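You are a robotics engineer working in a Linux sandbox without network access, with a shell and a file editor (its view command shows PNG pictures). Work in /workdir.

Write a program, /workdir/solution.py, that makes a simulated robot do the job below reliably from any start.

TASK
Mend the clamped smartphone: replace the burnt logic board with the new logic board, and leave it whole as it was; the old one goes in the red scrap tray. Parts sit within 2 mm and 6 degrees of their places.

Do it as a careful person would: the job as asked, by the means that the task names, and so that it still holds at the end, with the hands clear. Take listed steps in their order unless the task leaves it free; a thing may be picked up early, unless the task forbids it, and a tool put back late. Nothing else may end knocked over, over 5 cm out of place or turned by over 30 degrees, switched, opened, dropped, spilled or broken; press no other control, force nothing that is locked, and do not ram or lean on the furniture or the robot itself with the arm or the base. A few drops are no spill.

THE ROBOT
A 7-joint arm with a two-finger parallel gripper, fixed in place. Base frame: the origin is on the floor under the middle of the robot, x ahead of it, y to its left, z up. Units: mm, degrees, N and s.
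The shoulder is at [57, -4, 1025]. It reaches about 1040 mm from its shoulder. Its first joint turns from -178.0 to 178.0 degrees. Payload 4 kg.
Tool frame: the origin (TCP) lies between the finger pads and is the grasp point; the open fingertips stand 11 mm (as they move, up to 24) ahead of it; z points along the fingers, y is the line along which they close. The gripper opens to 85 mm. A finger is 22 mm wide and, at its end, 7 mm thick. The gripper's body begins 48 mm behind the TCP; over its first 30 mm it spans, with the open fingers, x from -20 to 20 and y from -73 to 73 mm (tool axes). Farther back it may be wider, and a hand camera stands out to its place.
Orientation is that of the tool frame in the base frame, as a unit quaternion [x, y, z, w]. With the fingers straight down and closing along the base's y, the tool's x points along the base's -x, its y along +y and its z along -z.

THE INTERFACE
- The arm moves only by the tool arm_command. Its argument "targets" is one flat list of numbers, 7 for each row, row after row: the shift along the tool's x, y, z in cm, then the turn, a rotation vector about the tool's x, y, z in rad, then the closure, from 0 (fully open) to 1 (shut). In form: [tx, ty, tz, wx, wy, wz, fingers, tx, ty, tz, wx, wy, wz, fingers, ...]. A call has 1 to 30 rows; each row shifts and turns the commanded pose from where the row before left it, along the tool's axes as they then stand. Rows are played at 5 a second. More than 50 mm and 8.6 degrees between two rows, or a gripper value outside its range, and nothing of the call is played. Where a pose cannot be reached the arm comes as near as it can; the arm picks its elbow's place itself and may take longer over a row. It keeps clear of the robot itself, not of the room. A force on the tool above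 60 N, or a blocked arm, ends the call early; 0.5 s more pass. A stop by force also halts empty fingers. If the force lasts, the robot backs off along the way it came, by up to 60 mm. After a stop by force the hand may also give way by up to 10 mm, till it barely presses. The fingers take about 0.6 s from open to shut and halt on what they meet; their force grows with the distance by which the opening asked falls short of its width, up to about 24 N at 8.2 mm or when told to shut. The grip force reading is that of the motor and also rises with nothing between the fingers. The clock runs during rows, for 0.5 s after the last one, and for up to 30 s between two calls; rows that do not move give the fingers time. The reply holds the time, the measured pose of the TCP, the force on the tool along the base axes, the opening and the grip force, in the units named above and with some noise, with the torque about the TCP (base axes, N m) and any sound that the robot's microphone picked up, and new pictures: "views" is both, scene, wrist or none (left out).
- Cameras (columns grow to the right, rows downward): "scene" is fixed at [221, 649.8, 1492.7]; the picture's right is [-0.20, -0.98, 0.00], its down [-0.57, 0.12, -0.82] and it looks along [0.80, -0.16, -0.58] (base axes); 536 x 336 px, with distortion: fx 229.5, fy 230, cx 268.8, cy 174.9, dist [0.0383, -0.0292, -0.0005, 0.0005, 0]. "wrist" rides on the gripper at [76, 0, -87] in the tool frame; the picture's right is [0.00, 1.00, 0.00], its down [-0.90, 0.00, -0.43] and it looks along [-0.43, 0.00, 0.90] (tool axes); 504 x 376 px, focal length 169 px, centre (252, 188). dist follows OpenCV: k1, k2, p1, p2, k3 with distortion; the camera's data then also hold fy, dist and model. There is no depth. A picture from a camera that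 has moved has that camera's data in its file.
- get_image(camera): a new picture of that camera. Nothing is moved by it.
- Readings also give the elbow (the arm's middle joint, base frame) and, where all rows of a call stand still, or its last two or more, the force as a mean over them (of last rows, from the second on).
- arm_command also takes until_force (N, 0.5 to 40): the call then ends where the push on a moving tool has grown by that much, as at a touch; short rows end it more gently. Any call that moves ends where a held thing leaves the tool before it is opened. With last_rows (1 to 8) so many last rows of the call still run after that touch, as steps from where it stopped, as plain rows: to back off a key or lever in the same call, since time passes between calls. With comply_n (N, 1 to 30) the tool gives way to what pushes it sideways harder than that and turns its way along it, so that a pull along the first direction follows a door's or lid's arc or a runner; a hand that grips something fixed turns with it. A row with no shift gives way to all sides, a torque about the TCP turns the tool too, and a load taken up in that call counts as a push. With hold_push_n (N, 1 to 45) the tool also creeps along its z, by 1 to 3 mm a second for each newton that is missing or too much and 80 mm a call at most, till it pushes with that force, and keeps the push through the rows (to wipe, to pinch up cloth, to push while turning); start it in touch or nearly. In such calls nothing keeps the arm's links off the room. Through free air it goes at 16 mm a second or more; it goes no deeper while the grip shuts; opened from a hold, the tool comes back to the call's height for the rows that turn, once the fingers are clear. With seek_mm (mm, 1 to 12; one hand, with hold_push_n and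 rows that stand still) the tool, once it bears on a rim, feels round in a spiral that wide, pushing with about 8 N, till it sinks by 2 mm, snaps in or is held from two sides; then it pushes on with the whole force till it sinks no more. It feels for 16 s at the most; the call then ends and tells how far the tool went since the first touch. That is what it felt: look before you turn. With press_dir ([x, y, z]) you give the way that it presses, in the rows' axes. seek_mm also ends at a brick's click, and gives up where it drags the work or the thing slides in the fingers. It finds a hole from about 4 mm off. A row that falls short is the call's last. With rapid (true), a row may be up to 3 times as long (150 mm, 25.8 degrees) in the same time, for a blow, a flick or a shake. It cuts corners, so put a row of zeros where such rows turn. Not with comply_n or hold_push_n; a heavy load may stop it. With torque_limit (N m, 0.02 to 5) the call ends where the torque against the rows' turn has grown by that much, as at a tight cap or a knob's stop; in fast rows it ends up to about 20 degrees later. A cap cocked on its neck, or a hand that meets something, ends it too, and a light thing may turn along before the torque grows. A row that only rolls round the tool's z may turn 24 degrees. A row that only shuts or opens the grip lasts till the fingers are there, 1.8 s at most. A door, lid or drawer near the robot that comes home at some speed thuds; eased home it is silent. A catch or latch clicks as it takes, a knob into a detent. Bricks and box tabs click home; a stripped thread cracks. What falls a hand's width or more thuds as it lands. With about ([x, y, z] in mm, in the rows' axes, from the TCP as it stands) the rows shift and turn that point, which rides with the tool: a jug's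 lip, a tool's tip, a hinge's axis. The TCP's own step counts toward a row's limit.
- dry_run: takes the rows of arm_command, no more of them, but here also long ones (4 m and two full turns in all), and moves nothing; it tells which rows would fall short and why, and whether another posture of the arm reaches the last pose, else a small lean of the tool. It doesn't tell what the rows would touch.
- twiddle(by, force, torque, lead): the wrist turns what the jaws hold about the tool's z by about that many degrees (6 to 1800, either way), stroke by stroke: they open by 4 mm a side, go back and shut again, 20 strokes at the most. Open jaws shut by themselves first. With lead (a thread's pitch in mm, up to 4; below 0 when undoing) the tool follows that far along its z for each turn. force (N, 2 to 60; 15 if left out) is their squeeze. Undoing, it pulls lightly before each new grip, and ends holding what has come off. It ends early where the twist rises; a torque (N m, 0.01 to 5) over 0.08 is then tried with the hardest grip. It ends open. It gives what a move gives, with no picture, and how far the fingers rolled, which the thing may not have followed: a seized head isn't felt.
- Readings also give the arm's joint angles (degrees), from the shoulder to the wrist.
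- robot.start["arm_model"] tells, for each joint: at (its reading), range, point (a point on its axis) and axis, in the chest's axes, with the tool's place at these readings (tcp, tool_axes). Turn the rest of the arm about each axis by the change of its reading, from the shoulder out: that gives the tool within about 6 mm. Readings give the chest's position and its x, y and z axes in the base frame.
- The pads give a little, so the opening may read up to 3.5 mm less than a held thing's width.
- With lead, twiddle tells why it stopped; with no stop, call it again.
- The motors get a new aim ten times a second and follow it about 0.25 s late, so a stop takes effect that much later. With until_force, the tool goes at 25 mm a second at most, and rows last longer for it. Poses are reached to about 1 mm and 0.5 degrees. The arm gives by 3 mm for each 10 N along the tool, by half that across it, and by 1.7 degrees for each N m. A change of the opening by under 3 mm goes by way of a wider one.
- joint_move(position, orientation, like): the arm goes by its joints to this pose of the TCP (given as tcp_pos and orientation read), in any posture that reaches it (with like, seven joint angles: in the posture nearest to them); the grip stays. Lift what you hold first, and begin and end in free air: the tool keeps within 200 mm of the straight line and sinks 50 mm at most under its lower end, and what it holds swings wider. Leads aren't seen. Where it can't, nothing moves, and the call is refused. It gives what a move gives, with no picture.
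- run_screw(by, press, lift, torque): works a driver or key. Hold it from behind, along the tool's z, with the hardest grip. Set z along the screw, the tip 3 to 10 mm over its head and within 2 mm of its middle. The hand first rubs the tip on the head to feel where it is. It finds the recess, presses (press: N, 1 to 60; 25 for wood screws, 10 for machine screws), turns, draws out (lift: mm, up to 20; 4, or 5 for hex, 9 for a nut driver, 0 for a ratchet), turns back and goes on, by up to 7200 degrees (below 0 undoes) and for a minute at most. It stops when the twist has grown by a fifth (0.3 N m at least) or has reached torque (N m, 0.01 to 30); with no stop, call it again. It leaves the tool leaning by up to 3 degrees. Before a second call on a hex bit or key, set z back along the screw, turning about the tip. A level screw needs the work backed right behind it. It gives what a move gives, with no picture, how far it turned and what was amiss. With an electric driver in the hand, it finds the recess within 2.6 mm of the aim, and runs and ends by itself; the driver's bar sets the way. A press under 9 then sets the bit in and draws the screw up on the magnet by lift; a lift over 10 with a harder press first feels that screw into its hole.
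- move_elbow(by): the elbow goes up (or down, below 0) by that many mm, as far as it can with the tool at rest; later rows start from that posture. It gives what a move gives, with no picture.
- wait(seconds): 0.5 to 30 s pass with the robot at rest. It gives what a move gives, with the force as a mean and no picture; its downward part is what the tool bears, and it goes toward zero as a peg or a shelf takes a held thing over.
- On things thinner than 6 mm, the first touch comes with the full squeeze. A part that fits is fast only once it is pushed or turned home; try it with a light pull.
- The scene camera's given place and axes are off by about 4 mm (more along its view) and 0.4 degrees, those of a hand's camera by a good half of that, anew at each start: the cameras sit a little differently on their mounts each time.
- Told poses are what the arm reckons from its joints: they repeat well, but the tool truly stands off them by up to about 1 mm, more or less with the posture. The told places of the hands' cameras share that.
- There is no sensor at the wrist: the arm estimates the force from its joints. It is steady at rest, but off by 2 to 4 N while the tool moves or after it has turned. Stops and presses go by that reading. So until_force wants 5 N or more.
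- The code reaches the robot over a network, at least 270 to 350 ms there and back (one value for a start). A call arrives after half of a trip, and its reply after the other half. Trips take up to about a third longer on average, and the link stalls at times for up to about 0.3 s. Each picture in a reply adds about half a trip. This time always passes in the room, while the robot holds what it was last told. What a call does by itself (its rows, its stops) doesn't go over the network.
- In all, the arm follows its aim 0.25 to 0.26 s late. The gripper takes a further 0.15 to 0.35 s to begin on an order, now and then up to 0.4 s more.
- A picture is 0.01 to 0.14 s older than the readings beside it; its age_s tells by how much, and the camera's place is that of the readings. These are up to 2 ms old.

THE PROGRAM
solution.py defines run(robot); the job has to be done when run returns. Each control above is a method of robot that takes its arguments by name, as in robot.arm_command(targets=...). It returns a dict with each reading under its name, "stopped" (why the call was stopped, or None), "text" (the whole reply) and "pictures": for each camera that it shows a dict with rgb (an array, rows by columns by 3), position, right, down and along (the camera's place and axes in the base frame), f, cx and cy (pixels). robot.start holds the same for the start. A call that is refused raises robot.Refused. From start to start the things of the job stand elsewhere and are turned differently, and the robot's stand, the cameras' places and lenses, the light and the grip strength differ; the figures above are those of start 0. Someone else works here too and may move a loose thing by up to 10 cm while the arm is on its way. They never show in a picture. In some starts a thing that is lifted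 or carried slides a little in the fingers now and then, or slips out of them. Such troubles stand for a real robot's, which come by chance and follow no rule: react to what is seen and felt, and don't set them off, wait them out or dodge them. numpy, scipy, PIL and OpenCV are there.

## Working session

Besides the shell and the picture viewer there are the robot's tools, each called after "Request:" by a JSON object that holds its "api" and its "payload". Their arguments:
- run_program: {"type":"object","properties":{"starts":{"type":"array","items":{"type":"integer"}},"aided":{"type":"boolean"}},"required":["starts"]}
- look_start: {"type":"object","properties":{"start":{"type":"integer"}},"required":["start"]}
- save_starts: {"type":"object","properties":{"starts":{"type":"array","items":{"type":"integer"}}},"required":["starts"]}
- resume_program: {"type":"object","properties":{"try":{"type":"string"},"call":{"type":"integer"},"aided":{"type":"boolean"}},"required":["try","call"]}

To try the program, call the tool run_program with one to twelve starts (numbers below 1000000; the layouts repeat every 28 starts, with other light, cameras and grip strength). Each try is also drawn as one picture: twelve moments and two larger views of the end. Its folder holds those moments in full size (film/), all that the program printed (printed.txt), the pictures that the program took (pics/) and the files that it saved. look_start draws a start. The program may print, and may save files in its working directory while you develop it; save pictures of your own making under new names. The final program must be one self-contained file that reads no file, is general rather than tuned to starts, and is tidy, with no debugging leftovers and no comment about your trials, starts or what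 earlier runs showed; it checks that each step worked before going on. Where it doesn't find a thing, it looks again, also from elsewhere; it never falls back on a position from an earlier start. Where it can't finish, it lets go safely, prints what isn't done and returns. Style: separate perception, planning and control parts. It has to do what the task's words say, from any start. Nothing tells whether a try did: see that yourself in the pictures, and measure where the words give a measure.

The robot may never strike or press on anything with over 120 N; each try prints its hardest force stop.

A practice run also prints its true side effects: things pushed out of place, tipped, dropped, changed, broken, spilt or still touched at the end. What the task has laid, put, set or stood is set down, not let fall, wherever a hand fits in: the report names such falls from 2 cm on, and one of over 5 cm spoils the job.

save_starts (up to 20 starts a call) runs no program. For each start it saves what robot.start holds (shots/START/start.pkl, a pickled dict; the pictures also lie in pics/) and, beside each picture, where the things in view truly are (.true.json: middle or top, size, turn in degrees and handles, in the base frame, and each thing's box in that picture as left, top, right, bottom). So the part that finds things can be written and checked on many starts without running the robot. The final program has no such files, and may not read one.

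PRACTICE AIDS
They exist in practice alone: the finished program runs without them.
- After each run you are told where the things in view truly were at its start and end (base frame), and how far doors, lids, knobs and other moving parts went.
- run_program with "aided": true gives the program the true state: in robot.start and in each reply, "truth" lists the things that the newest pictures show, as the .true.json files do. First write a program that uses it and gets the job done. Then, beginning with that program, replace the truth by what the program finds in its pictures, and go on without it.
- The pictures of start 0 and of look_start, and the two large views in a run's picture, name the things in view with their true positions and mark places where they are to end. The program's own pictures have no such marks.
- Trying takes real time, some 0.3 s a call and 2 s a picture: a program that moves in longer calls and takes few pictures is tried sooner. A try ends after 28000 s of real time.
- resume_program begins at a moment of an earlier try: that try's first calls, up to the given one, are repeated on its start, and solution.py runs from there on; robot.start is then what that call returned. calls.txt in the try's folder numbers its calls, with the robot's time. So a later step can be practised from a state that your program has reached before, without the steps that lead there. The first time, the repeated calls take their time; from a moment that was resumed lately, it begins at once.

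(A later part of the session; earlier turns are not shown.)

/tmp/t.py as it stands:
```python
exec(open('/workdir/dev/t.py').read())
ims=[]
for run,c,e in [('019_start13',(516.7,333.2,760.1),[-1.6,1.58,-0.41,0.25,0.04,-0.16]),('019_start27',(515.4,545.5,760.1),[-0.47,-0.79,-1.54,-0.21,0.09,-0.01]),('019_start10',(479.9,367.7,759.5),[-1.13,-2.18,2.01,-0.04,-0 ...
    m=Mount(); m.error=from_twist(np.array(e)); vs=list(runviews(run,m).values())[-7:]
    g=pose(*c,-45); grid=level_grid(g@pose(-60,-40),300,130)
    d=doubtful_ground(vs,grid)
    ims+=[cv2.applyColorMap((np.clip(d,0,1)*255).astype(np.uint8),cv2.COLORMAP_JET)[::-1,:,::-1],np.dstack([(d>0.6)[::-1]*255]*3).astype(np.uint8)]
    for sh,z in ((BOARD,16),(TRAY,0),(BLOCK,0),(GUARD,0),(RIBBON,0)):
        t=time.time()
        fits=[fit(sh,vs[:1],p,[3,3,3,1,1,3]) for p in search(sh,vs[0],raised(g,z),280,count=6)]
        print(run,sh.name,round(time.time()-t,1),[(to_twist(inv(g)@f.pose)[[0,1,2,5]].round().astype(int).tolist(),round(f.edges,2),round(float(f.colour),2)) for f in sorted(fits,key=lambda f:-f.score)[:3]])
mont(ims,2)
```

```bash
cd /workdir && cat src/f_job.py; cat dev/log.py; cat dev/t.py
```

```text
# =============================================================================
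# Control: the job
# =============================================================================

class Job:
    CARRY_HEIGHT = 36.0
    # Camera places in the clamp's frame, with the hand's yaw and pitch.
    SURVEY = [(0, -110, 250, 90, 25), (-140, -100, 190, 90, 25), (70, -110, 180, 90, 25), (-20, -10, 170, 90, 0),
              (-30, -60, 190, 180, 25), (-190, -20, 160, 180, 0), (-110, -40, 150, 180, -10), (-70, 0, 160, 180, 0)]
    # The same about the last known place of a thing that is looked for.
    LOOKOUTS = [(0, -90, 200, 90, 25), (50, -10, 170, 90, 0), (-110, 0, 170, 180, 0), (-90, -130, 260, 90, 25),
                (60, -170, 260, 90, 25)]

    def __init__(self, robot):
        self.space = Workspace(robot.start)
        self.arm = Arm(robot, self.space)
        self.parts = self.shell, self.guard, self.ribbon, self.burnt, self.new = phone_parts()
        self.clamp = self.plan = self.tray = self.block = self.held = None
        self.steps = ([(f"take the {p.name} off", p, self.park) for p in (self.shell, self.guard, self.ribbon)]
                      + [("put the burnt logic board in the scrap tray", self.burnt, self.scrap)]
                      + [(f"fit the {p.name}", p, self.install) for p in (self.new, self.ribbon, self.guard, self.shell)])

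    @property
    def bench(self):
        return self.clamp[2, 3]

    def home(self, part):
        return self.clamp @ pose(part.home[0], 0, part.home[1])

    def work(self):
        self.survey(self.find_phone())
        while self.steps:
            text, part, deliver = self.steps[0]
            self.transfer(part, deliver)
            self.steps.pop(0)
            print("done:", text)

    # ---- Getting to know the bench ------------------------------------------

    def find_phone(self):
        """Look around from high up until two pictures agree on where the clamp is."""
        arm, space = self.arm, self.space

        def candidates(view):
            return [f for f in blue_patches(view) if np.linalg.norm(f[:2, 3] - space.shoulder[:2]) < space.span + 60]

        seen = candidates(arm.view())
        azimuth = space.azimuth(seen[0] if seen else arm.tool)
        arm.move(space.pulled_in(at_height(arm.aim, max(arm.aim[2, 3], space.shoulder[2] + 100))))
        arm.unfold(space.lookout(azimuth))
        for turn in (0, 15, -15, 35, 55, -35, -55, 75, 95, -75, -95):
            found = candidates(arm.look(space.lookout(np.clip(azimuth + turn, -150, 150))))
            for frame in found:
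                if any(np.linalg.norm(frame[:3, 3] - other[:3, 3]) < 40 for other in seen):
                    return frame if wrap(heading(frame) - space.azimuth(frame)) < 0 else frame @ pose(yaw=180)
            seen += found
        raise GiveUp("the phone was not found")

    def look_from(self, frame, x, y, z, yaw, pitch):
        """A picture from a camera place given in a level frame on the bench."""
        return self.arm.look(self.space.viewpoint(*apply(frame, [x, y, z]), heading(frame) + yaw, pitch))

    def survey(self, rough):
        """Calibrate the camera, and find the clamp, the tray, the new board and bare bench."""
        first = self.look_from(rough, *self.SURVEY[0])
        shell = best_of(fit(SHELL, [first], guess, (5, 5, 15, 0.01, 0.01, 3), reaches=(7, 5, 3, 2, 1.5))
                        for z in (5, 20, 35) for guess in search(SHELL, first, raised(rough, z), 45, count=2))
        if shell is None:
            raise GiveUp("the phone's shell was not recognised")
        lift = self.shell.home[1]
        rough = pose(*shell.pose[:3, 3] - [0, 0, lift], heading(rough))
        views = [first] + [self.look_from(rough, *place) for place in self.SURVEY[1:]]
        bench = calibrate(views, rough)
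        if bench is None:
            raise GiveUp("the camera could not be calibrated")
        shell = best_of(fit(SHELL, views, levelled(shell.pose, bench + lift) @ pose(yaw=yaw), LYING, reaches=(7, 5, 3, 2, 1.5))
                        for yaw in (0, 180))
        if shell is None:
            raise GiveUp("the phone's shell was not recognised")
        self.clamp = raised(shell.pose, -lift)
        self.plan = BenchPlan(self.clamp, views)
        for part in self.parts[:4]:
            part.place = self.home(part)

        self.tray = self.spot_in(views, TRAY, 0, 90)
        self.new.place = self.spot_in(views, BOARD, BLOCK.size[2], 180)
        self.block = self.spot_in(views, BLOCK, 0, 90, self.new.place, 60, needed=False)
        self.touch_phone()

    def spot_in(self, views, shape, height, turn, around=None, radius=280, needed=True):
        """Find a thing in the survey's pictures, or else in new ones."""
        around = levelled(self.clamp if around is None else around, self.bench + height)
        slack = LYING_AT_ANY_HEIGHT if height else LYING
        for view in views[:4]:
            fits = [fit(shape, [view], guess, slack) for guess in search(shape, view, around, radius, turn)]
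            found = best_of(fit(shape, views, f.pose, slack) for f in fits if f.good and f.colour > 0.15)
            if found:
                return found.pose
        return self.look_for(shape, around, radius) if needed else None

    def touch_phone(self):
        """Feel the top of the shell, to learn the phone's height as the hand reckons it."""
        arm = self.arm
        top = self.bench + self.shell.home[1] + SHELL.size[2]
        above = pointing_down(*apply(self.clamp, [20, 0, 0])[:2], top + fingertip(10) + 6, heading(self.clamp) + 180)
        arm.move(raised(above, 20), opening=10, rest=2)
        arm.move(above, step=8)
        if not arm.feel_down(14) or abs(arm.lowest - top) > 2.5:
            raise GiveUp("the phone is not at the height at which it was seen")
        self.clamp = raised(self.clamp, arm.lowest - top)
        for part in self.parts[:4]:
            part.place = self.home(part)
        arm.lift(25)

    def look_for(self, shape, around, radius=130, turn=180, avoid=()):
        """Search for a thing about its last known place, from one viewpoint after another."""
        self.rise(70)
        if self.held is None:
            self.arm.asked_opening = FULL_OPENING
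        frame = pose(*around[:2, 3], self.bench, self.space.azimuth(around) - 90)
        heights = (0,) if shape is TRAY else (0, 12, 24)
        views, fits = [], []
        for place in self.LOOKOUTS:
            views.append(self.look_from(frame, *place))
            found = best_of(fit(shape, views[-3:], f.pose, ANYHOW, reaches=(8, 6, 4, 3, 2, 1.5)) for f in fits)
            if found:
                return found.pose
            guesses = [g for z in heights for g in search(shape, views[-1], levelled(around, self.bench + z), radius, turn, 3)]
            fits += [fit(shape, views[-1:], g, ANYHOW) for g in guesses if all(apart(g, other) > 25 for other in avoid)]
            fits = sorted((f for f in fits if f.edges > 0.5), key=lambda f: -f.score)[:4]
        raise GiveUp(f"the {shape.name} was not found")

    # ---- Picking up ---------------------------------------------------------

    def transfer(self, part, deliver):
        """Pick a part up and deliver it, beginning anew after each setback."""
        for _ in range(10):
            try:
                self.pick(part)
                if part.held_by is not part.grip and deliver == self.install:
                    self.park(part)
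                else:
                    return deliver(part)
            except Setback as setback:
                print(f"{part.name}: {setback}")
                self.recover(part)
        raise GiveUp(f"the {part.name} could not be handled")

    def recover(self, part):
        """Get the hand empty and clear after a setback."""
        arm = self.arm
        if self.held and self.holds(part):
            self.rise(self.CARRY_HEIGHT)
            try:
                return self.park(part)
            except Setback as setback:
                print(f"{part.name}: {setback}")
                return self.recover(part)
        if self.held:
            part.place = levelled(arm.tool @ part.in_hand, self.bench)
            self.held = None
        self.rise(55)

    def rise(self, height):
        """Lift the hand until the fingertips are at least this high over the bench."""
        missing = self.bench + height - self.arm.lowest
        if missing > 2:
            self.arm.move(self.space.pulled_in(raised(self.arm.aim, missing), 5), step=15)

    def holds(self, part):
        return abs(self.arm.opening - part.held_by.width) < 2.5

    def in_seat(self, part):
        offset = to_twist(inv(self.home(part)) @ part.place)
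        return np.all(abs(offset) < [2.5, 2.5, 1.5, 3, 3, 4])

    def settled(self, part, frame):
        """A seen pose, made level and put on the surface that it nearly lies on."""
        if tilt(frame) > 3.5:
            return frame
        levels = self.bench + np.array([0, TRAY_FLOOR, BLOCK.face, BLOCK.size[2], part.home[1]])
        nearest = levels[np.argmin(abs(levels - frame[2, 3]))]
        return levelled(frame, nearest if abs(nearest - frame[2, 3]) < 1.5 else None)

    def choose_grip(self, part):
        for grip in part.grips():
            if self.space.allows(raised(grip.tool(part.place), 25), 6 if self.in_seat(part) else 15):
                return grip
        raise GiveUp(f"the {part.name} is out of reach")

    def sight(self, part):
        """Hover over a part and see where it lies just now.  Returns the grip to use."""
        arm, confirmed = self.arm, False
        for _ in range(4):
            grip = self.choose_grip(part)
            hover = self.space.pulled_in(raised(grip.tool(part.place), 20), 5)
            if apart(hover, arm.aim) > 30:
                self.rise(45)
                arm.move(self.space.pulled_in(raised(hover, max(0, self.bench + 25 - part.place[2, 3])), 5), opening=grip.opening)
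            seen = fit(part.shape, [arm.look(hover, opening=grip.opening)], part.place, LYING)
            if seen.good and apart(seen.pose, part.place) < 3.5:
                part.place = seen.pose
                return grip
            if confirmed:
                return grip
            twin = [self.burnt.place] if part is self.new else [self.new.place] if part is self.burnt else []
            found = self.settled(part, self.look_for(part.shape, part.place, turn=100, avoid=twin))
            confirmed = apart(found, part.place) < 2.5 and abs(found[2, 3] - part.place[2, 3]) < 1.5
            part.place = found
        raise Setback("it does not stay where it was seen")

    def pick(self, part):
        arm = self.arm
        grip = self.sight(part)
        seated = self.in_seat(part)
        target = grip.tool(part.place)
        tips_advance = fingertip(grip.width) - fingertip(grip.opening)
        clearance = part.shape.size[2] - grip.z - tips_advance + 1.5
        arm.home_in(raised(target, max(clearance, 2.0)), step=8)

        on_bench = abs(part.place[2, 3] - self.bench) < 1.5 and tilt(part.place) < 1
        if on_bench or (seated and grip.z < 0):
            floor = part.place[2, 3] + min(grip.z, 0)
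            if not arm.feel_down(arm.lowest - floor + 7):
                raise Setback("the fingers felt no ground beside it")
            if arm.lowest - floor > 2.0:
                raise Setback("the fingers landed on something")
            if on_bench:
                part.place = at_height(part.place, arm.lowest)
            arm.lift(tips_advance + max(grip.z, 0.1))
        elif arm.feel_down(arm.aim[2, 3] - target[2, 3]):
            if arm.tool[2, 3] - target[2, 3] > part.shape.face - grip.z - 1.0:
                raise Setback("the fingers landed on something")
            arm.lift(tips_advance)
        else:
            arm.home_in(target, tries=2)

        part.held_by = grip
        arm.set_opening(grip.squeeze, picture=True)
        if not self.holds(part):
            opening = arm.opening
            arm.set_opening(grip.opening)
            raise Setback(f"the fingers closed to {opening:.1f} mm")
        gripped = fit(part.shape, [arm.view()], part.place, LYING)
        if gripped.good:
            part.place = gripped.pose
        if seated and part.seat is None:
            part.seat = part.place
        part.in_hand = inv(arm.tool) @ part.place
        self.held = part
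        if not arm.lift(9, step=1.5, until_force=14):
            self.let_go(part)
            raise Setback("it does not come free")
        self.carry(part, arm.tool @ part.in_hand)

    # ---- Carrying and putting down ------------------------------------------

    def tool_for(self, part, frame):
        """The tool pose that holds the part at this pose, or as nearly level as the hand may lean."""
        tool = frame @ inv(part.in_hand)
        pitch = np.degrees(np.arcsin(np.clip(tool[2, 0], -1, 1)))
        excess = pitch - np.clip(pitch, -28, 45)
        pivot = tool @ pose(0, 0, fingertip(part.held_by.width))
        return pivot @ pose(pitch=-excess) @ inv(pivot) @ tool

    def carry(self, part, frame):
        """Carry the held part, level and low, to a place over this pose; then look at how it is held."""
        target = self.tool_for(part, levelled(frame, max(self.bench + self.CARRY_HEIGHT, frame[2, 3])))
        self.arm.move(self.space.pulled_in(target, 4), step=20, turn=6, rest=1, picture=True)
        self.check_hold(part)

    def check_hold(self, part):
        """Update the part's pose in the hand from the newest picture."""
        arm = self.arm
        if not self.holds(part):
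            raise Setback("it is no longer between the fingers")
        view, guess, pivot = arm.view(), arm.tool @ part.in_hand, part.held_by.x
        steady = fit(part.shape, [view], guess, HELD, pivot=pivot)
        free = [fit(part.shape, [view], guess, SLID, pivot=pivot)]
        if not steady.good and not free[0].good:
            free += [fit(part.shape, [view], guess, SLID, pivot=pivot, start=(x, 0, 0, 0, pitch, 0))
                     for x in (0, -4, 4, -8, 8) for pitch in (0, -8, 8, -16, 16, -28, 28)]
        slid = best_of(free)
        if slid and slid.edges > steady.edges + 0.06:
            part.in_hand = inv(arm.tool) @ slid.pose
        elif steady.good:
            part.in_hand = inv(arm.tool) @ steady.pose

    def underside(self, part):
        """Height of the lowest point of the held part and the fingertips."""
        length, width = part.shape.size[:2]
        corners = [[x * length / 2, y * width / 2, 0] for x in (-1, 1) for y in (-1, 1)]
        return min(apply(self.arm.tool @ part.in_hand, corners)[:, 2].min(), self.arm.lowest)

    def lower_onto(self, part, level):
        """Lower the held part until it bears.  Returns how far above the given level that was."""
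        arm = self.arm
        if not arm.feel_down(max(1.0, self.underside(part) - level - 5), step=2.5):
            if not arm.feel_down(14):
                raise Setback("nothing bears it there")
        return self.underside(part) - level

    def let_go(self, part):
        """Open the fingers, rise, and see where the part has stayed."""
        arm = self.arm
        part.place = self.settled(part, arm.tool @ part.in_hand)
        self.held = None
        arm.set_opening(part.held_by.opening)
        arm.lift(8, step=3)
        seen = fit(part.shape, [arm.look(self.space.pulled_in(raised(arm.aim, 14), 4), step=8)], part.place, LYING)
        if seen.good:
            part.place = seen.pose
        return seen

    def things(self, except_for):
        """The footprints of all that is known to stand on the bench."""
        things = [(self.clamp, CLAMP_SIZE), (self.tray, TRAY.size), (self.block, BLOCK.size)]
        things += [(part.place, part.shape.size) for part in self.parts if part is not except_for]
        return [(frame, size) for frame, size in things if frame is not None]

    def park(self, part):
        for _ in range(4):
            spot = self.plan.free_spot(part, self.things(part), self.space)
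            self.carry(part, spot)
            if self.lower_onto(part, self.bench) < 3.0:
                self.let_go(part)
                return
            self.plan.rule_out(spot, part.shape.size)
            self.rise(self.CARRY_HEIGHT)
        raise GiveUp(f"the {part.name} could not be set down")

    def spot_in_tray(self, part):
        """A pose for the part on the tray's floor which the hand can reach."""
        for inset in (0, 12):
            for yaw in (0, 180, 20, -20, 45, -45, 70, -70, 90, -90, 110, -110, 135, -135, 160, -160):
                spot = self.tray @ pose(z=TRAY_FLOOR, yaw=yaw)
                spot = pose(*apply(pose(yaw=self.space.azimuth(spot)), [-inset, 0, 0])) @ spot
                if abs(wrap(heading(spot) - heading(self.clamp))) < 100 and self.space.allows(raised(self.tool_for(part, spot), 30)):
                    return spot
        raise GiveUp("the scrap tray is out of reach")

    def scrap(self, part):
        for _ in range(3):
            spot = self.spot_in_tray(part)
            self.carry(part, spot)
            seen = fit(TRAY, [self.arm.view()], self.tray, LYING)
            if seen.edges > 0.55 and seen.colour > 0.8 and apart(seen.pose, self.tray) < 4:
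                if self.lower_onto(part, spot[2, 3]) < 3.0:
                    self.let_go(part)
                    return
            self.tray = levelled(self.look_for(TRAY, self.tray, turn=90), self.bench)
        raise Setback("the tray does not stay where it was seen")

    # ---- Fitting ------------------------------------------------------------

    def install(self, part):
        """Put the held part into its seat, trying small shifts where it does not go in."""
        arm = self.arm
        seat = self.burnt.seat if part is self.new else part.seat
        seat = self.home(part) if seat is None else seat
        height = CLAMP_SIZE[2] + 1.5 - part.home[1] if part is self.shell else 7.0
        self.carry(part, seat)
        for x, y in ((0, 0), (0, 0), (0.8, 0), (-0.8, 0), (0, 0.8), (0, -0.8), (1.5, 0), (-1.5, 0)):
            above = raised(seat @ pose(x, y), height)
            arm.look(self.tool_for(part, above), step=5)
            self.check_hold(part)
            slide = to_twist(inv(inv(part.grip.tool(np.eye(4)))) @ part.in_hand)
            if abs(slide[0]) > 3.5 or abs(slide[2]) > 2.0 or tilt(part.grip.tool(np.eye(4)) @ part.in_hand) > 6:
                raise Setback("it sits askew in the fingers")
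            arm.home_in(self.tool_for(part, above))
            if self.push_home(part, seat, height):
                self.let_go(part)
                if self.in_seat(part):
                    return
                raise Setback("it did not stay in its seat")
        raise Setback("it does not go into its seat")

    def push_home(self, part, seat, height):
        """Lower the part from over its seat and press it in.  Returns whether it went home."""
        arm = self.arm
        arm.sounds.clear()
        arm.feel_down(height + 6)

        def went_home():
            if part.snaps:
                return "snap" in arm.sounds
            return self.underside(part) - seat[2, 3] < 1.5

        if not went_home():
            arm.lift(-6, step=1, rest=1)
            arm.move(at_height(arm.aim, arm.tool[2, 3]), step=2)
        return went_home()

    # ---- Ending -------------------------------------------------------------

    def withdraw(self):
        """Set down what is still held, and take the hand clear."""
        arm = self.arm
        if self.held and self.holds(self.held):
            try:
                self.rise(self.CARRY_HEIGHT)
                self.park(self.held)
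            except (Setback, GiveUp):
                arm.feel_down(45, step=2)
                arm.set_opening(self.held.held_by.opening)
        arm.move(self.space.pulled_in(raised(arm.aim, 110)), step=20)
        arm.set_opening(FULL_OPENING)


def run(robot):
    job = Job(robot)
    try:
        job.work()
    except (GiveUp, Setback, robot.Refused) as reason:
        print("stopped:", reason)
        print("not done:", "; ".join(text for text, _, _ in job.steps))
    try:
        job.withdraw()
    except (Setback, robot.Refused) as reason:
        print("the hand could not be withdrawn:", reason)


# ---- development logging
import pickle as _pk, sys as _sys, time as _time
np.set_printoptions(suppress=True,precision=1,linewidth=200)
_L=open('log.txt','w'); _S={'n':0,'job':None}; _R=[]
def _log(*a): print(*a,file=_L,flush=True)
def _rel(T):
    j=_S['job']
    return to_twist(T if j is None or j.clamp is None else inv(j.clamp)@T)
def _where():
    f=_sys._getframe(2); out=[]
    while f and len(out)<3:
        if f.f_code.co_name not in ('move','lift','look','<genexpr>','<listcomp>','w','best_of'): out.append(f.f_code.co_name)
        f=f.f_back
    return '<'.join(out[:2])
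_take=Arm.take
def _take2(self,reply):
    _take(self,reply); j=_S['job']; C=np.eye(4) if j is None or j.clamp is None else j.clamp
    T=inv(C)@self.tool; tipc=apply(T,[0,0,fingertip(self.opening)])
    heard=[l for l in reply['text'].splitlines() if l.startswith('heard')]
    s=f"#{_S['n']} t{reply['t']} {_where()} tip{tipc[:2]} low{self.lowest-C[2,3]:.1f} y{heading(T):.0f} p{np.degrees(np.arcsin(T[2,0])):.1f} w{self.opening} F{np.round(reply['ft_force']).astype(int)} {(reply['stopped'] or '')[:60]} {heard or ''}"
    if 'pictures' in reply and 'wrist' in reply['pictures']:
        p=reply['pictures']['wrist']; s+=f" PIC off{np.array(p['position'])-apply(self.tool,CAMERA_IN_TOOL)}"
        _R.append((_S['n'],{k:v for k,v in p.items() if k!='rgb'},self.tool.copy(),self.opening,self.mount.error.copy(),C.copy(),reply.get('truth')))
        _pk.dump(_R,open('views.pkl','wb'))
        for t in reply.get('truth') or []:
            if j and j.held and t['name']==j.held.name: s+=f" TRUE{t['centre']} {t.get('yaw')} {t.get('tilt')}"
    _log(s); _S['n']+=1
Arm.take=_take2
_fit=fit
def fit(shape,views,guess,slack,*a,**k):
    f=_fit(shape,views,guess,slack,*a,**k)
    if f.edges>0.5 or 'start' not in k and slack is not ANYHOW: _log(f"      fit {shape.name[-6:]} {_where()} n{len(views)} {_rel(f.pose)} d{to_twist(inv(guess)@f.pose)} e{f.edges:.2f} c{f.colour:.2f} s{f.seen:.2f}")
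    return f
_init=Job.__init__
def _init2(self,robot): _init(self,robot); _S['job']=self
Job.__init__=_init2
_ch=Job.check_hold
def _ch2(self,part):
    _ch(self,part); _log('      in hand vs nominal',to_twist(part.held_by.tool(np.eye(4))@part.in_hand))
Job.check_hold=_ch2
_sv=Job.survey
def _sv2(self,r):
    _sv(self,r); _log('      mount',to_twist(self.arm.mount.error).round(2).tolist(),'clamp',to_twist(self.clamp))
Job.survey=_sv2
_print=print
def print(*a,**k):
    _print(*a,**k)
    if 'file' not in k: _print('***',*a,file=_L,flush=True)
"""offline helpers"""
import sys,pickle,json,glob,time,os
_src=''.join(open(f).read() for f in sorted(glob.glob('/workdir/src/*.py')))
exec(compile(_src,'src','exec'))
np.set_printoptions(suppress=True,precision=2,linewidth=170)
CAMT=np.eye(4); CAMT[:3,:3]=np.column_stack([[0,1,0],[-0.9026,0,-0.4305],[-0.4305,0,0.9026]]); CAMT[:3,3]=[76,0,-87]
def mkview(pic,opening,mount,tool=None):
    v=View(pic,np.eye(4),0,mount) if tool is None else None
    return View(pic,v.told@inv(CAMT) if tool is None else tool,opening,mount)
def lv(f,opening,mount):
    r=pickle.load(open(f if f.endswith('pkl') else f'/workdir/runs/{f}.pkl','rb')); v=mkview(r['pictures']['wrist'],opening,mount); v.truth=r.get('truth'); v.name=f; return v
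def draw(view,items,scale=3,crop=None,mask=True):
    im=cv2.resize(view.rgb,None,fx=scale,fy=scale,interpolation=cv2.INTER_CUBIC)
    if mask:
        for c in cv2.findContours(cv2.resize(view.clear,None,fx=scale,fy=scale,interpolation=cv2.INTER_NEAREST),cv2.RETR_LIST,cv2.CHAIN_APPROX_SIMPLE)[0]: cv2.polylines(im,[c],True,(0,255,255),1)
    allp=[]
    for shape,fr in items:
        m=edge_matches(shape,fr,view,1.5); P,off,st,vis=shape.points,m.offset,m.strength,m.visible
        px=view.project(apply(fr,P)); allp.append(px)
        for p,o,s,w in zip(px,off,st,vis):
            if w: cv2.circle(im,tuple(np.round(((p+0.5)*scale-0.5)*4).astype(int)),5,(0,255,0) if abs(o)<0.9 and s>0.5 else (255,0,255),-1,cv2.LINE_AA,2)
    if crop and allp:
        c=np.concatenate(allp); c=(c.min(0)+c.max(0))/2*scale; h=crop//2
        im=cv2.copyMakeBorder(im,h,h,h,h,cv2.BORDER_CONSTANT); x,y=np.clip(c.astype(int),0,[im.shape[1]-2*h,im.shape[0]-2*h]); im=im[y:y+2*h,x:x+2*h]
    return im
def mont(ims,cols,out='/tmp/m1.png'):
    h=max(i.shape[0] for i in ims); w=max(i.shape[1] for i in ims)
    rows=-(-len(ims)//cols); M=np.zeros((h*rows,w*cols,3),np.uint8)
    for k,i in enumerate(ims): M[(k//cols)*h:(k//cols)*h+i.shape[0],(k%cols)*w:(k%cols)*w+i.shape[1]]=i
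    cv2.imwrite(out,M[:,:,::-1])
def fs(f): return f'{to_twist(f.pose)} e{f.edges:.2f} c{f.colour:.2f} s{f.seen:.2f}'
M0=Mount(); M0.error=from_twist(np.array([0.595,0.55,-3.65,-0.026,0.074,-0.09]))
def runviews(run,mount,openings=None):
    out={}
    for f in sorted(glob.glob(f'/workdir/runs/{run}/pics/*_wrist.png')):
        pic=json.load(open(f[:-3]+'json')); pic['rgb']=cv2.imread(f)[:,:,::-1].copy(); n=int(os.path.basename(f).split('_')[0])
        v=mkview(pic,(openings or {}).get(n,85),mount); v.name=n; v.pic=pic; out[n]=v
    return out
```

```bash
cd /workdir && ls runs/020_start0 runs/020_start0/pics && cat runs/020_start0/printed.txt && cut -c1-200 runs/020_start0/log.txt | sed -n '40,260p'
```

```text
runs/020_start0:
calls.txt
film
film.png
log.txt
pics
printed.txt
solution.py
views.pkl

runs/020_start0/pics:
000_scene.json
000_scene.png
000_wrist.json
000_wrist.png
004_wrist.json
004_wrist.png
005_wrist.json
005_wrist.png
006_wrist.json
006_wrist.png
008_wrist.json
008_wrist.png
009_wrist.json
009_wrist.png
010_wrist.json
010_wrist.png
012_wrist.json
012_wrist.png
013_wrist.json
013_wrist.png
014_wrist.json
014_wrist.png
022_wrist.json
022_wrist.png
031_wrist.json
031_wrist.png
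034_wrist.json
034_wrist.png
035_wrist.json
035_wrist.png
042_wrist.json
042_wrist.png
046_wrist.json
046_wrist.png
057_wrist.json
057_wrist.png
060_wrist.json
060_wrist.png
061_wrist.json
061_wrist.png
068_wrist.json
068_wrist.png
071_wrist.json
071_wrist.png
076_wrist.json
076_wrist.png
079_wrist.json
079_wrist.png
080_wrist.json
080_wrist.png
086_wrist.json
086_wrist.png
090_wrist.json
090_wrist.png
098_wrist.json
098_wrist.png
100_wrist.json
100_wrist.png
101_wrist.json
101_wrist.png
104_wrist.json
104_wrist.png
105_wrist.json
105_wrist.png
107_wrist.json
107_wrist.png
109_wrist.json
109_wrist.png
111_wrist.json
111_wrist.png
112_wrist.json
112_wrist.png
115_wrist.json
115_wrist.png
116_wrist.json
116_wrist.png
117_wrist.json
117_wrist.png
done: take the back shell off
done: take the board guard off
done: take the ribbon connector off
burnt logic board: the tray does not stay where it was seen
stopped: there is no free spot on the bench for the burnt logic board
not done: put the burnt logic board in the scrap tray; fit the new logic board; fit the ribbon connector; fit the board guard; fit the back shell
#14 t50.6 feel_down<touch_phone tip[19.4  0.9] low26.6 y-180 p0.0 w9.4 F[0 0 1] stopped in row 13: the force on the tool changed by as much  
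#15 t51.6 touch_phone<survey tip[18.4  0.5] low52.7 y-180 p0.0 w9.4 F[ 0 -2 -2]  
      mount [0.26, 1.11, -4.63, 0.01, 0.24, -0.26] clamp [552.  437.6 759.5  -0.   -0.  -44.8]
#16 t52.9 sight<pick tip[ 0.  -0.2] low43.2 y180 p-0.1 w68.8 F[ 0 -2  1]   PIC off[-0.5 -0.9 -0.1]
      fit  shell sight<pick n1 [-0.2 -0.1 19.6 -0.  -0.   0.1] d[-0.2 -0.1  0.  -0.  -0.   0.1] e0.72 c0.98 s1.00
#17 t54.3 home_in<pick tip[-1.  -0.7] low29.0 y180 p-0.2 w68.8 F[ 0 -1  0]  
#18 t55.4 home_in<pick tip[0.1 0.3] low30.4 y180 p0.2 w68.8 F[ 0  0 -1]  
#19 t56.4 home_in<pick tip[ 0.1 -0. ] low28.7 y-180 p0.2 w68.8 F[2 0 0]  
#20 t57.5 home_in<pick tip[-0.9 -0.4] low30.4 y-180 p-0.3 w68.8 F[ 0  0 -2]  
#21 t59.5 feel_down<pick tip[-0.3 -0.4] low23.9 y-180 p-0.1 w68.8 F[0 0 0]  
#22 t60.6 home_in<pick tip[-0.3 -0.5] low23.9 y-180 p-0.1 w68.8 F[0 0 0]  
#23 t61.6 home_in<pick tip[-0.3 -0.4] low23.9 y-180 p-0.1 w68.8 F[0 0 0]  
#24 t63.7 set_opening<pick tip[-0.2  0.6] low21.6 y180 p-0.2 w58.0 F[ 0 -2  2]   PIC off[-0.3 -0.9 -0.2]
      fit  shell pick<transfer n1 [ 0.2  0.3 19.6 -0.  -0.   0.3] d[ 0.4  0.4  0.  -0.  -0.   0.2] e0.49 c0.98 s0.65
#25 t66.0 pick<transfer tip[-0.1  0.6] low29.7 y180 p-0.2 w58.0 F[ 1  3 -3]  ['heard: pop']
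#26 t67.2 carry<pick tip[-0.5  0.6] low37.9 y180 p-0.2 w58.0 F[ 1  1 -2]   PIC off[-0.2 -0.7  0. ] TRUE[551.0, 439.0, 800.0] -45.0 0
      fit  shell check_hold<_ch2 n1 [-1.6 -0.1 36.8  0.  -1.4  0.2] d[-1.1 -0.   0.9  0.  -1.4  0.1] e0.84 c0.98 s0.64
      fit  shell check_hold<_ch2 n1 [-2.   0.  38.2  0.9 -0.6  0.1] d[-1.5  0.2  2.3  0.9 -0.6  0.1] e0.95 c0.98 s0.62
      in hand vs nominal [-1.5 -0.5  1.7  0.6 -0.4  0.3]
#27 t71.3 carry<park tip[-266.9  -62.8] low35.3 y180 p0.4 w58.0 F[2 2 0]   PIC off[-0.9 -1.  -0.3] TRUE[317.0, 581.0, 798.0] -45.0 1
      fit  shell check_hold<_ch2 n1 [-268.7  -63.9   35.6   -0.2   -0.     0. ] d[-0.3 -0.5 -0.1 -0.1  0.  -0. ] e0.97 c0.97 s0.66
      fit  shell check_hold<_ch2 n1 [-268.7  -63.9   35.5   -1.    -0.1   -0.1] d[-0.2 -0.6 -0.2 -1.  -0.  -0.1] e0.93 c0.97 s0.66
      in hand vs nominal [-1.8 -1.   1.6  0.5 -0.4  0.2]
#28 t75.0 feel_down<lower_onto tip[-266.8  -63.6] low4.6 y180 p0.3 w58.0 F[-1  1  2]  
#29 t77.2 feel_down<lower_onto tip[-266.8  -63. ] low2.5 y180 p0.1 w58.0 F[ 0 -2  1] stopped in row 7: the force on the tool changed by as much a 
#30 t79.1 set_opening<let_go tip[-266.9  -63. ] low4.8 y180 p0.5 w68.0 F[0 0 1]  
#31 t80.5 let_go<park tip[-266.8  -63.1] low13.1 y180 p0.5 w68.0 F[ 1  0 -2]  
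#32 t82.0 let_go<park tip[-266.7  -63.2] low26.9 y180 p0.5 w68.0 F[ 1  1 -1]   PIC off[-0.3 -0.8 -0.1]
      fit  shell let_go<park n1 [-267.7  -63.6    4.    -0.     0.    -0.1] d[ 0.9  0.5 -0.  -0.   0.  -0.1] e0.72 c0.96 s1.00
*** done: take the back shell off
#33 t83.5 rise<sight tip[-266.8  -62.8] low45.3 y180 p0.5 w68.0 F[ 1  0 -3]  
#34 t86.1 sight<pick tip[38.3 -0.9] low47.4 y180 p0.3 w60.1 F[ 0  0 -1]  
#35 t87.4 sight<pick tip[38.6 -0.6] low44.0 y180 p0.0 w60.1 F[-1 -1  0]   PIC off[-0.4 -0.9 -0.2]
      fit  guard sight<pick n1 [40.1 -0.4 22.  -0.  -0.   0.7] d[ 1.1 -0.4  0.  -0.  -0.   0.7] e0.93 c1.00 s1.00
#36 t89.0 home_in<pick tip[39.3 -1.3] low26.1 y-179 p0.3 w60.1 F[0 1 0]  
#37 t90.1 home_in<pick tip[39.1 -1.1] low27.7 y-179 p0.3 w60.1 F[ 0  1 -1]  
#38 t91.1 home_in<pick tip[39.3  0.4] low27.5 y-179 p-0.1 w60.1 F[ 0  0 -1]  
#39 t92.2 home_in<pick tip[39.5  0.2] low27.1 y-179 p-0.1 w60.1 F[1 1 0]  
#40 t93.5 feel_down<pick tip[39.4  0. ] low25.3 y-179 p-0.1 w60.1 F[0 0 0]  
#41 t94.5 home_in<pick tip[39.5 -0.1] low25.3 y-179 p-0.1 w60.1 F[-1 -1  0]  
#42 t95.6 home_in<pick tip[39.6 -0.2] low25.2 y-180 p-0.4 w60.1 F[-2 -1  0]  
#43 t96.6 home_in<pick tip[39.3 -0.1] low25.3 y-179 p-0.1 w60.1 F[-1 -2  1]  
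#44 t98.9 set_opening<pick tip[39.2  0.4] low24.0 y-179 p0.0 w51.1 F[2 1 1]   PIC off[-0.6 -0.9 -0.4]
      fit  guard pick<transfer n1 [39.9 -0.4 22.  -0.  -0.   0.7] d[-0.2 -0.1  0.  -0.  -0.   0. ] e0.99 c1.00 s0.89
#45 t101.1 pick<transfer tip[39.1 -0.3] low32.5 y-179 p-0.1 w51.1 F[ 0  0 -3]  ['heard: pop']
#46 t102.4 carry<pick tip[39.1 -0.3] low37.6 y-179 p0.2 w51.1 F[ 0  0 -2]   PIC off[-0.6 -1.1 -0.3] TRUE[579.0, 410.0, 798.0] -45.0 0
      fit  guard check_hold<_ch2 n1 [40.  -1.1 35.8 -0.1 -0.1  0.7] d[ 0.1  0.   0.2 -0.  -0.3  0.1] e0.96 c1.00 s0.89
      fit  guard check_hold<_ch2 n1 [39.2 -1.1 36.9 -1.2 -0.2  0.3] d[-0.7  0.   1.3 -1.1 -0.4 -0.4] e0.97 c1.00 s0.89
      in hand vs nominal [-0.2 -0.8 -0.2 -0.7 -0.3  0.1]
#47 t104.7 carry<park tip[ 83.4 -84.2] low38.1 y-180 p0.5 w51.1 F[-1  0 -4]   PIC off[-0.4 -1.  -0.2] TRUE[551.0, 320.0, 799.0] -46.0 1
      fit  guard check_hold<_ch2 n1 [ 84.1 -84.8  36.4  -0.2   0.1   0.1] d[-0.1  0.2  0.1 -0.  -0.1 -0.1] e0.98 c1.00 s0.89
      fit  guard check_hold<_ch2 n1 [ 83.2 -84.7  37.6  -1.1   0.7  -0.4] d[-1.   0.3  1.3 -1.   0.6 -0.6] e0.98 c1.00 s0.89
      in hand vs nominal [-0.3 -0.6 -0.1 -0.7 -0.4  0. ]
#48 t108.4 feel_down<lower_onto tip[ 83.1 -83.8] low5.6 y-180 p0.5 w51.1 F[1 0 2]  
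#49 t111.1 feel_down<lower_onto tip[ 83.2 -83. ] low1.3 y-180 p0.5 w51.1 F[0 1 0] stopped in row 9: the force on the tool changed by as much a 
#50 t113.2 set_opening<let_go tip[ 83.1 -83.1] low3.2 y-180 p0.5 w59.8 F[-1  1  0]  
#51 t114.6 let_go<park tip[ 83.2 -83.9] low11.5 y-180 p0.5 w59.8 F[ 0  0 -4]  
#52 t116.1 let_go<park tip[ 82.6 -83.8] low25.0 y-180 p0.5 w59.8 F[-1  0 -4]   PIC off[-0.5 -0.9 -0. ]
      fit  guard let_go<park n1 [ 83.6 -84.1  -0.   -0.    0.    0.3] d[-0.2 -0.6 -0.  -0.   0.   0.2] e0.96 c1.00 s1.00
*** done: take the board guard off
#53 t117.5 rise<sight tip[ 83.  -83.8] low45.3 y180 p0.5 w59.8 F[ 0  0 -4]  
#54 t119.1 sight<pick tip[32.2 -0.4] low45.4 y180 p-11.8 w16.6 F[-1  1 -1]  
#55 t120.4 sight<pick tip[32.5 -0.5] low41.6 y180 p-11.8 w16.6 F[-1  0  0]   PIC off[-0.4 -0.9 -0. ]
      fit nector sight<pick n1 [-11.3  -0.3  22.   -0.   -0.   -0. ] d[-0.3 -0.3  0.  -0.  -0.  -0. ] e0.74 c1.00 s1.00
#56 t121.9 home_in<pick tip[32.7 -0.4] low26.9 y180 p-11.8 w16.6 F[ 0  1 -1]  
#57 t124.2 feel_down<pick tip[32.6 -0.4] low22.2 y180 p-11.8 w16.6 F[-1  0  3] stopped in row 8: the force on the tool changed by as much a 
#58 t125.3 pick<transfer tip[32.6 -0.4] low22.2 y180 p-11.8 w16.6 F[-1  0  3]  
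#59 t127.4 set_opening<pick tip[32.8  0.3] low22.5 y180 p-12.1 w11.9 F[0 3 1]   PIC off[-0.4 -0.9 -0.2]
      fit nector pick<transfer n1 [-11.   -0.3  22.    0.   -0.   -0.4] d[ 0.4  0.   0.   0.  -0.  -0.4] e0.81 c1.00 s0.84
#60 t129.6 pick<transfer tip[31.8 -0.2] low31.3 y180 p-12.0 w11.9 F[ 1 -2 -1]  ['heard: pop']
#61 t130.9 carry<pick tip[31.2  0.5] low36.7 y180 p-12.5 w11.9 F[ 1 -1 -2]   PIC off[-0.4 -1.4 -0. ] TRUE[543.0, 447.0, 797.0] -46.0 1
      fit nector check_hold<_ch2 n1 [-12.5  -0.2  36.1   0.   -0.3  -0.5] d[ 0.   0.   0.2  0.   0.1 -0.3] e0.77 c1.00 s0.84
      fit nector check_hold<_ch2 n1 [-12.7  -0.3  38.    0.3  -1.1  -0.6] d[-0.2 -0.   2.   0.3 -0.8 -0.3] e0.91 c1.00 s0.83
      in hand vs nominal [ 0.3 -0.9  1.4 -0.2 -0.6 -0.3]
#62 t133.0 carry<park tip[ 31.4 -67.4] low34.3 y-180 p-11.6 w11.9 F[1 1 0]   PIC off[-0.2 -1.  -0.4] TRUE[495.0, 399.0, 796.0] -45.0 0
      fit nector check_hold<_ch2 n1 [-12.9 -68.2  36.1  -0.1  -0.2  -0.2] d[-0.3  0.3 -0.1  0.   0.1 -0.1] e0.96 c1.00 s0.81
      fit nector check_hold<_ch2 n1 [-12.8 -68.2  35.7   0.1  -0.2  -0.2] d[-0.2  0.3 -0.4  0.3  0.1 -0.1] e0.96 c1.00 s0.81
      in hand vs nominal [ 0.  -0.6  1.3 -0.2 -0.6 -0.4]
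#63 t136.4 feel_down<lower_onto tip[ 31.9 -66.9] low4.7 y-180 p-11.6 w11.9 F[-1 -1  2]  
#64 t139.1 feel_down<lower_onto tip[ 31.7 -67.2] low-0.1 y-180 p-11.6 w11.9 F[ 2 -1  1] stopped in row 9: the force on the tool changed by as much a 
#65 t141.3 set_opening<let_go tip[ 31.8 -67.1] low0.0 y-180 p-11.6 w15.5 F[2 0 0]  
#66 t142.8 let_go<park tip[ 31.9 -66.7] low8.0 y-180 p-11.6 w15.5 F[ 1 -2 -3]  
#67 t144.3 let_go<park tip[ 31.4 -66.9] low22.2 y-180 p-11.6 w15.5 F[ 0  0 -2]   PIC off[-0.3 -0.7 -0.2]
      fit nector let_go<park n1 [-12.5 -67.6   1.7  -0.    0.   -0.1] d[ 0.   0.3 -0.   0.   0.   0.1] e0.95 c1.00 s1.00
*** done: take the ribbon connector off
#68 t145.7 rise<sight tip[ 31.2 -67.2] low44.6 y-180 p-11.6 w15.5 F[ 1 -1 -1]  
#69 t147.5 sight<pick tip[41.2  0.7] low45.3 y-180 p-15.0 w55.4 F[ 0 -2 -1]  
#70 t148.7 sight<pick tip[41.7  0.1] low40.0 y-180 p-15.0 w55.4 F[ 0 -1  0]   PIC off[-0.6 -1.1 -0.2]
      fit  board sight<pick n1 [39.9 -0.1 19.5 -0.  -0.   0. ] d[ 0.9 -0.1  0.  -0.  -0.   0. ] e0.78 c0.66 s1.00
#71 t150.2 home_in<pick tip[42.  -0.5] low26.1 y-180 p-15.0 w55.4 F[ 0  0 -1]  
#72 t151.2 home_in<pick tip[42.1 -0.3] low26.3 y-180 p-15.0 w55.4 F[ 0 -1 -2]  
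#73 t152.3 home_in<pick tip[42.1 -0.3] low26.3 y-180 p-15.0 w55.4 F[ 0  0 -1]  
#74 t153.3 home_in<pick tip[42.8  0.4] low25.2 y180 p-15.0 w55.4 F[-1 -1  0]  
#75 t156.8 feel_down<pick tip[42.9  0.7] low19.3 y180 p-15.0 w55.4 F[1 1 0] stopped in row 13: the force on the tool changed by as much  
#76 t157.9 pick<transfer tip[42.6  1. ] low20.3 y180 p-15.0 w55.4 F[ 1  2 -2]  
#77 t159.9 set_opening<pick tip[42.8  0.9] low19.6 y180 p-15.0 w50.8 F[2 0 0]   PIC off[-0.6 -1.  -0.2]
      fit  board pick<transfer n1 [40.4  0.  19.5 -0.  -0.  -0.1] d[ 0.5  0.1  0.  -0.  -0.  -0.1] e0.76 c0.59 s0.84
#78 t162.2 pick<transfer tip[42.6  0.3] low27.4 y180 p-15.0 w50.8 F[-1  0  0]  
#79 t163.4 carry<pick tip[42.6  0.4] low35.4 y180 p-15.0 w50.8 F[-1  2  0]   PIC off[-0.3 -1.2 -0.2] TRUE[579.0, 411.0, 798.0] -45.0 0
      fit  board check_hold<_ch2 n1 [40.1 -0.5 35.6 -0.  -0.8 -0.6] d[-0.1 -0.1  0.3 -0.  -0.8 -0.5] e0.73 c0.63 s0.84
      fit  board check_hold<_ch2 n1 [38.  -0.6 37.4  0.3 -1.6 -0.2] d[-2.1 -0.1  2.1  0.3 -1.6 -0.1] e0.75 c0.64 s0.82
      in hand vs nominal [ 0.1 -1.  -0.2 -0.1 -0.8 -0.3]
#80 t166.1 carry<scrap tip[175.  -14.5] low35.1 y-180 p-14.4 w50.8 F[-1  1  0]   PIC off[-0.7 -1.1 -0.1] TRUE[662.0, 307.0, 798.0] -45.0 1
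      fit  board check_hold<_ch2 n1 [172.4 -15.4  35.3  -0.1  -0.1   0.1] d[-0.1  0.1  0.1 -0.   0.1  0.3] e0.76 c0.58 s0.83
      fit  board check_hold<_ch2 n1 [170.8 -15.6  37.    0.1  -1.3  -0.2] d[-1.7 -0.1  1.8  0.1 -1.2 -0. ] e0.76 c0.63 s0.81
      in hand vs nominal [ 0.  -0.9 -0.1 -0.1 -0.7 -0. ]
      fit p tray scrap<transfer n1 [173.9 -15.8   1.3  -0.    0.   -0.2] d[ 1.3 -0.4  0.  -0.   0.  -0.1] e0.81 c0.61 s0.76
#81 t167.8 rise<look_for tip[175.3 -14.8] low70.1 y-180 p-14.4 w50.8 F[-1  0 -1]  
#82 t172.5 look_from<look_for tip[ 136.9 -123.2] low63.9 y72 p25.2 w50.8 F[ 1 -1  1]   PIC off[-1.1 -0.8 -0.2] TRUE[563.0, 256.0, 831.0] -153.0 40
      fit p tray look_for<scrap n1 [174.1 -14.5  -4.8   1.   -0.1   0.1] d[ 1.6  3.  -4.8  1.  -0.1 -1.1] e1.00 c1.00 s1.00
      fit p tray look_for<scrap n1 [174.1 -23.6  -8.5   5.4  -1.1  -0.5] d[ 2.4  4.9 -8.5  5.4 -1.1  0.8] e0.70 c0.94 s1.00
      fit p tray look_for<scrap n1 [173.5  -7.3  -6.5   5.5   2.   -0.2] d[ 1.9 -0.8 -6.5  5.5  2.1  1.2] e0.66 c1.00 s1.00
#83 t176.2 look_from<look_for tip[ 192.2 -112.8] low60.7 y72 p0.1 w50.8 F[0 0 2]   PIC off[-0.7 -1.1  0. ] TRUE[612.0, 224.0, 822.0] -153.0 15
      fit p tray look_for<scrap n2 [171.2 -14.4  -4.3   0.7   0.6  -0.1] d[-2.9  0.   0.5 -0.3  0.7 -0.2] e0.95 c1.00 s1.00
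      fit p tray look_for<scrap n2 [171.2 -24.5  -4.3  -0.1   0.5  -0. ] d[-2.8 -0.5  4.3 -5.5  1.6  0.5] e0.70 c0.96 s1.00
      fit p tray look_for<scrap n2 [171.2 -14.4  -4.3   0.7   0.6  -0.1] d[-2.4 -6.9  2.8 -4.8 -1.4  0.1] e0.96 c1.00 s1.00
#84 t181.3 carry<scrap tip[173.6 -13.4] low36.0 y180 p-14.4 w50.8 F[-1  1 -1]   PIC off[-0.5 -1.  -0.1] TRUE[662.0, 309.0, 798.0] -45.0 1
      fit  board check_hold<_ch2 n1 [170.9 -14.2  36.2   0.2   0.3   0.2] d[-0.2  0.1 -0.   0.   0.3  0.3] e0.77 c0.58 s0.84
      fit  board check_hold<_ch2 n1 [169.4 -14.4  37.4  -0.1   1.4  -0. ] d[-1.6 -0.1  1.2 -0.3  1.5  0.1] e0.77 c0.57 s0.82
      in hand vs nominal [-0.1 -0.8 -0.1 -0.1 -0.4  0.2]
      fit p tray scrap<transfer n1 [172.  -14.2  -0.   -0.    0.    0.6] d[ 0.8  0.2 -0.  -0.  -0.   0.7] e0.85 c0.62 s0.77
#85 t183.0 rise<look_for tip[173.  -13.5] low69.8 y180 p-14.3 w50.8 F[1 1 0]  
#86 t187.7 look_from<look_for tip[ 135.2 -122. ] low64.3 y72 p25.1 w50.8 F[0 0 0]   PIC off[-1.1 -0.7 -0.3] TRUE[563.0, 258.0, 831.0] -153.0 40
      fit p tray look_for<scrap n1 [174.  -14.9  -5.    0.9  -0.1   0. ] d[ 1.8  1.5 -5.   0.9 -0.1 -1. ] e1.00 c1.00 s1.00
      fit p tray look_for<scrap n1 [174.  -24.1  -8.6   5.5  -1.1  -0.5] d[ 1.8  3.4 -8.6  5.5 -1.   1. ] e0.71 c0.94 s1.00
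      fit p tray look_for<scrap n1 [180.1 -21.5   9.4  -6.1  -3.3  -5.8] d[-2.7 -5.2  9.4 -6.  -3.5 -1.8] e0.67 c0.91 s1.00
#87 t191.2 look_from<look_for tip[ 191.  -111.2] low60.7 y72 p0.3 w50.8 F[ 0 -1  1]   PIC off[-0.7 -1.  -0.4] TRUE[612.0, 226.0, 821.0] -153.0 15
      fit p tray look_for<scrap n2 [171.2 -15.3  -4.5   0.3   0.3   0. ] d[-2.8 -0.4  0.5 -0.6  0.3  0. ] e0.86 c1.00 s1.00
      fit p tray look_for<scrap n2 [171.1 -24.1  -4.6  -0.    0.5   0. ] d[-2.8  0.3  4.  -5.5  1.5  0.5] e0.67 c0.97 s1.00
      fit p tray look_for<scrap n2 [180.  -21.5  11.2  -7.4 -11.4  -6.1] d[-0.1 -0.2  1.7 -0.9 -8.2 -0.7] e0.54 c0.94 s1.00
#88 t196.3 carry<scrap tip[173.2 -14.2] low35.7 y180 p-14.5 w50.8 F[-1 -1  0]   PIC off[-0.6 -1.2 -0.1] TRUE[661.0, 308.0, 798.0] -45.0 1
      fit  board check_hold<_ch2 n1 [170.6 -15.1  36.    0.4   0.2   0.2] d[ 0.1 -0.1  0.1 -0.  -0.   0.1] e0.73 c0.59 s0.83
      fit  board check_hold<_ch2 n1 [169.3 -15.2  37.2   0.3   0.4  -0.2] d[-1.1 -0.3  1.3 -0.1  0.2 -0.3] e0.78 c0.60 s0.81
      in hand vs nominal [ 0.  -0.9 -0.  -0.2 -0.4  0.3]
      fit p tray scrap<transfer n1 [172.  -14.2  -0.   -0.    0.    1. ] d[ 0.8  1.  -0.  -0.  -0.   0.9] e0.84 c0.62 s0.77
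#89 t198.0 rise<look_for tip[173.2 -14.3] low70.6 y180 p-14.6 w50.8 F[0 0 1]  
#90 t202.7 look_from<look_for tip[ 134.7 -122.4] low64.3 y72 p25.0 w50.8 F[ 1 -2  0]   PIC off[-1.  -0.8 -0.4] TRUE[563.0, 258.0, 831.0] -153.0 40
      fit p tray look_for<scrap n1 [174.2 -14.6  -4.9   0.9  -0.    0.1] d[ 2.1  1.6 -4.9  0.9 -0.  -1.2] e1.00 c1.00 s1.00
      fit p tray look_for<scrap n1 [174.2 -23.6  -8.6   5.   -1.   -0.5] d[ 1.9  3.7 -8.6  5.  -0.9  0.8] e0.70 c0.95 s1.00
      fit p tray look_for<scrap n1 [181.1 -20.7   8.   -6.8  -6.9  -5.6] d[-1.7 -4.6  8.  -6.6 -7.1 -1.8] e0.69 c0.92 s1.00
#91 t206.2 look_from<look_for tip[ 190.9 -112.7] low61.1 y72 p0.2 w50.8 F[0 0 2]   PIC off[-0.9 -0.9 -0.2] TRUE[611.0, 225.0, 822.0] -153.0 15
      fit p tray look_for<scrap n2 [171.2 -15.   -4.1   0.2   0.3   0. ] d[-3.  -0.4  0.8 -0.7  0.3 -0. ] e0.87 c1.00 s1.00
      fit p tray look_for<scrap n2 [171.2 -24.4  -4.1  -0.1   0.4   0. ] d[-2.9 -0.4  4.6 -5.1  1.4  0.5] e0.68 c0.96 s1.00
      fit p tray look_for<scrap n2 [180.2 -21.2  11.2  -7.5 -11.9  -6.1] d[-0.5 -1.   3.2 -0.5 -5.  -0.7] e0.52 c0.95 s1.00
*** burnt logic board: the tray does not stay where it was seen
#92 t211.3 carry<park tip[270.  -58.6] low36.5 y179 p-14.7 w50.8 F[-2  0  2]   PIC off[-0.7 -1.  -0.1] TRUE[698.0, 209.0, 799.0] -45.0 1
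      fit  board check_hold<_ch2 n1 [267.3 -59.5  37.    0.4  -0.5  -0.1] d[-0.1 -0.   0.2 -0.  -0.4 -0. ] e0.72 c0.57 s0.83
      fit  board check_hold<_ch2 n1 [265.4 -59.6  38.5   0.8  -1.   -0.6] d[-2.  -0.1  1.8  0.3 -0.9 -0.5] e0.75 c0.58 s0.81
      in hand vs nominal [-0.1 -0.9  0.2 -0.2 -0.8  0.3]
#93 t213.0 feel_down<lower_onto tip[269.8 -59. ] low35.7 y179 p-14.7 w50.8 F[ 0 -1 -1] stopped in row 3: the force on the tool changed by as much a 
*** stopped: there is no free spot on the bench for the burnt logic board
*** not done: put the burnt logic board in the scrap tray; fit the new logic board; fit the ribbon connector; fit the board guard; fit the back shell
#94 t214.9 feel_down<withdraw tip[270.2 -59.1] low33.8 y179 p-14.7 w50.8 F[ 0 -1 -1] stopped in row 4: the force on the tool changed by as much a 
#95 t216.9 set_opening<withdraw tip[269.9 -59.3] low34.8 y179 p-14.7 w56.2 F[ 0 -1  0]  
#96 t219.0 withdraw<run tip[269.  -58.3] low145.1 y179 p-14.7 w56.2 F[0 0 0]  
#97 t221.4 set_opening<withdraw tip[267.  -58.3] low153.3 y179 p-14.7 w85.3 F[0 1 0]  
```

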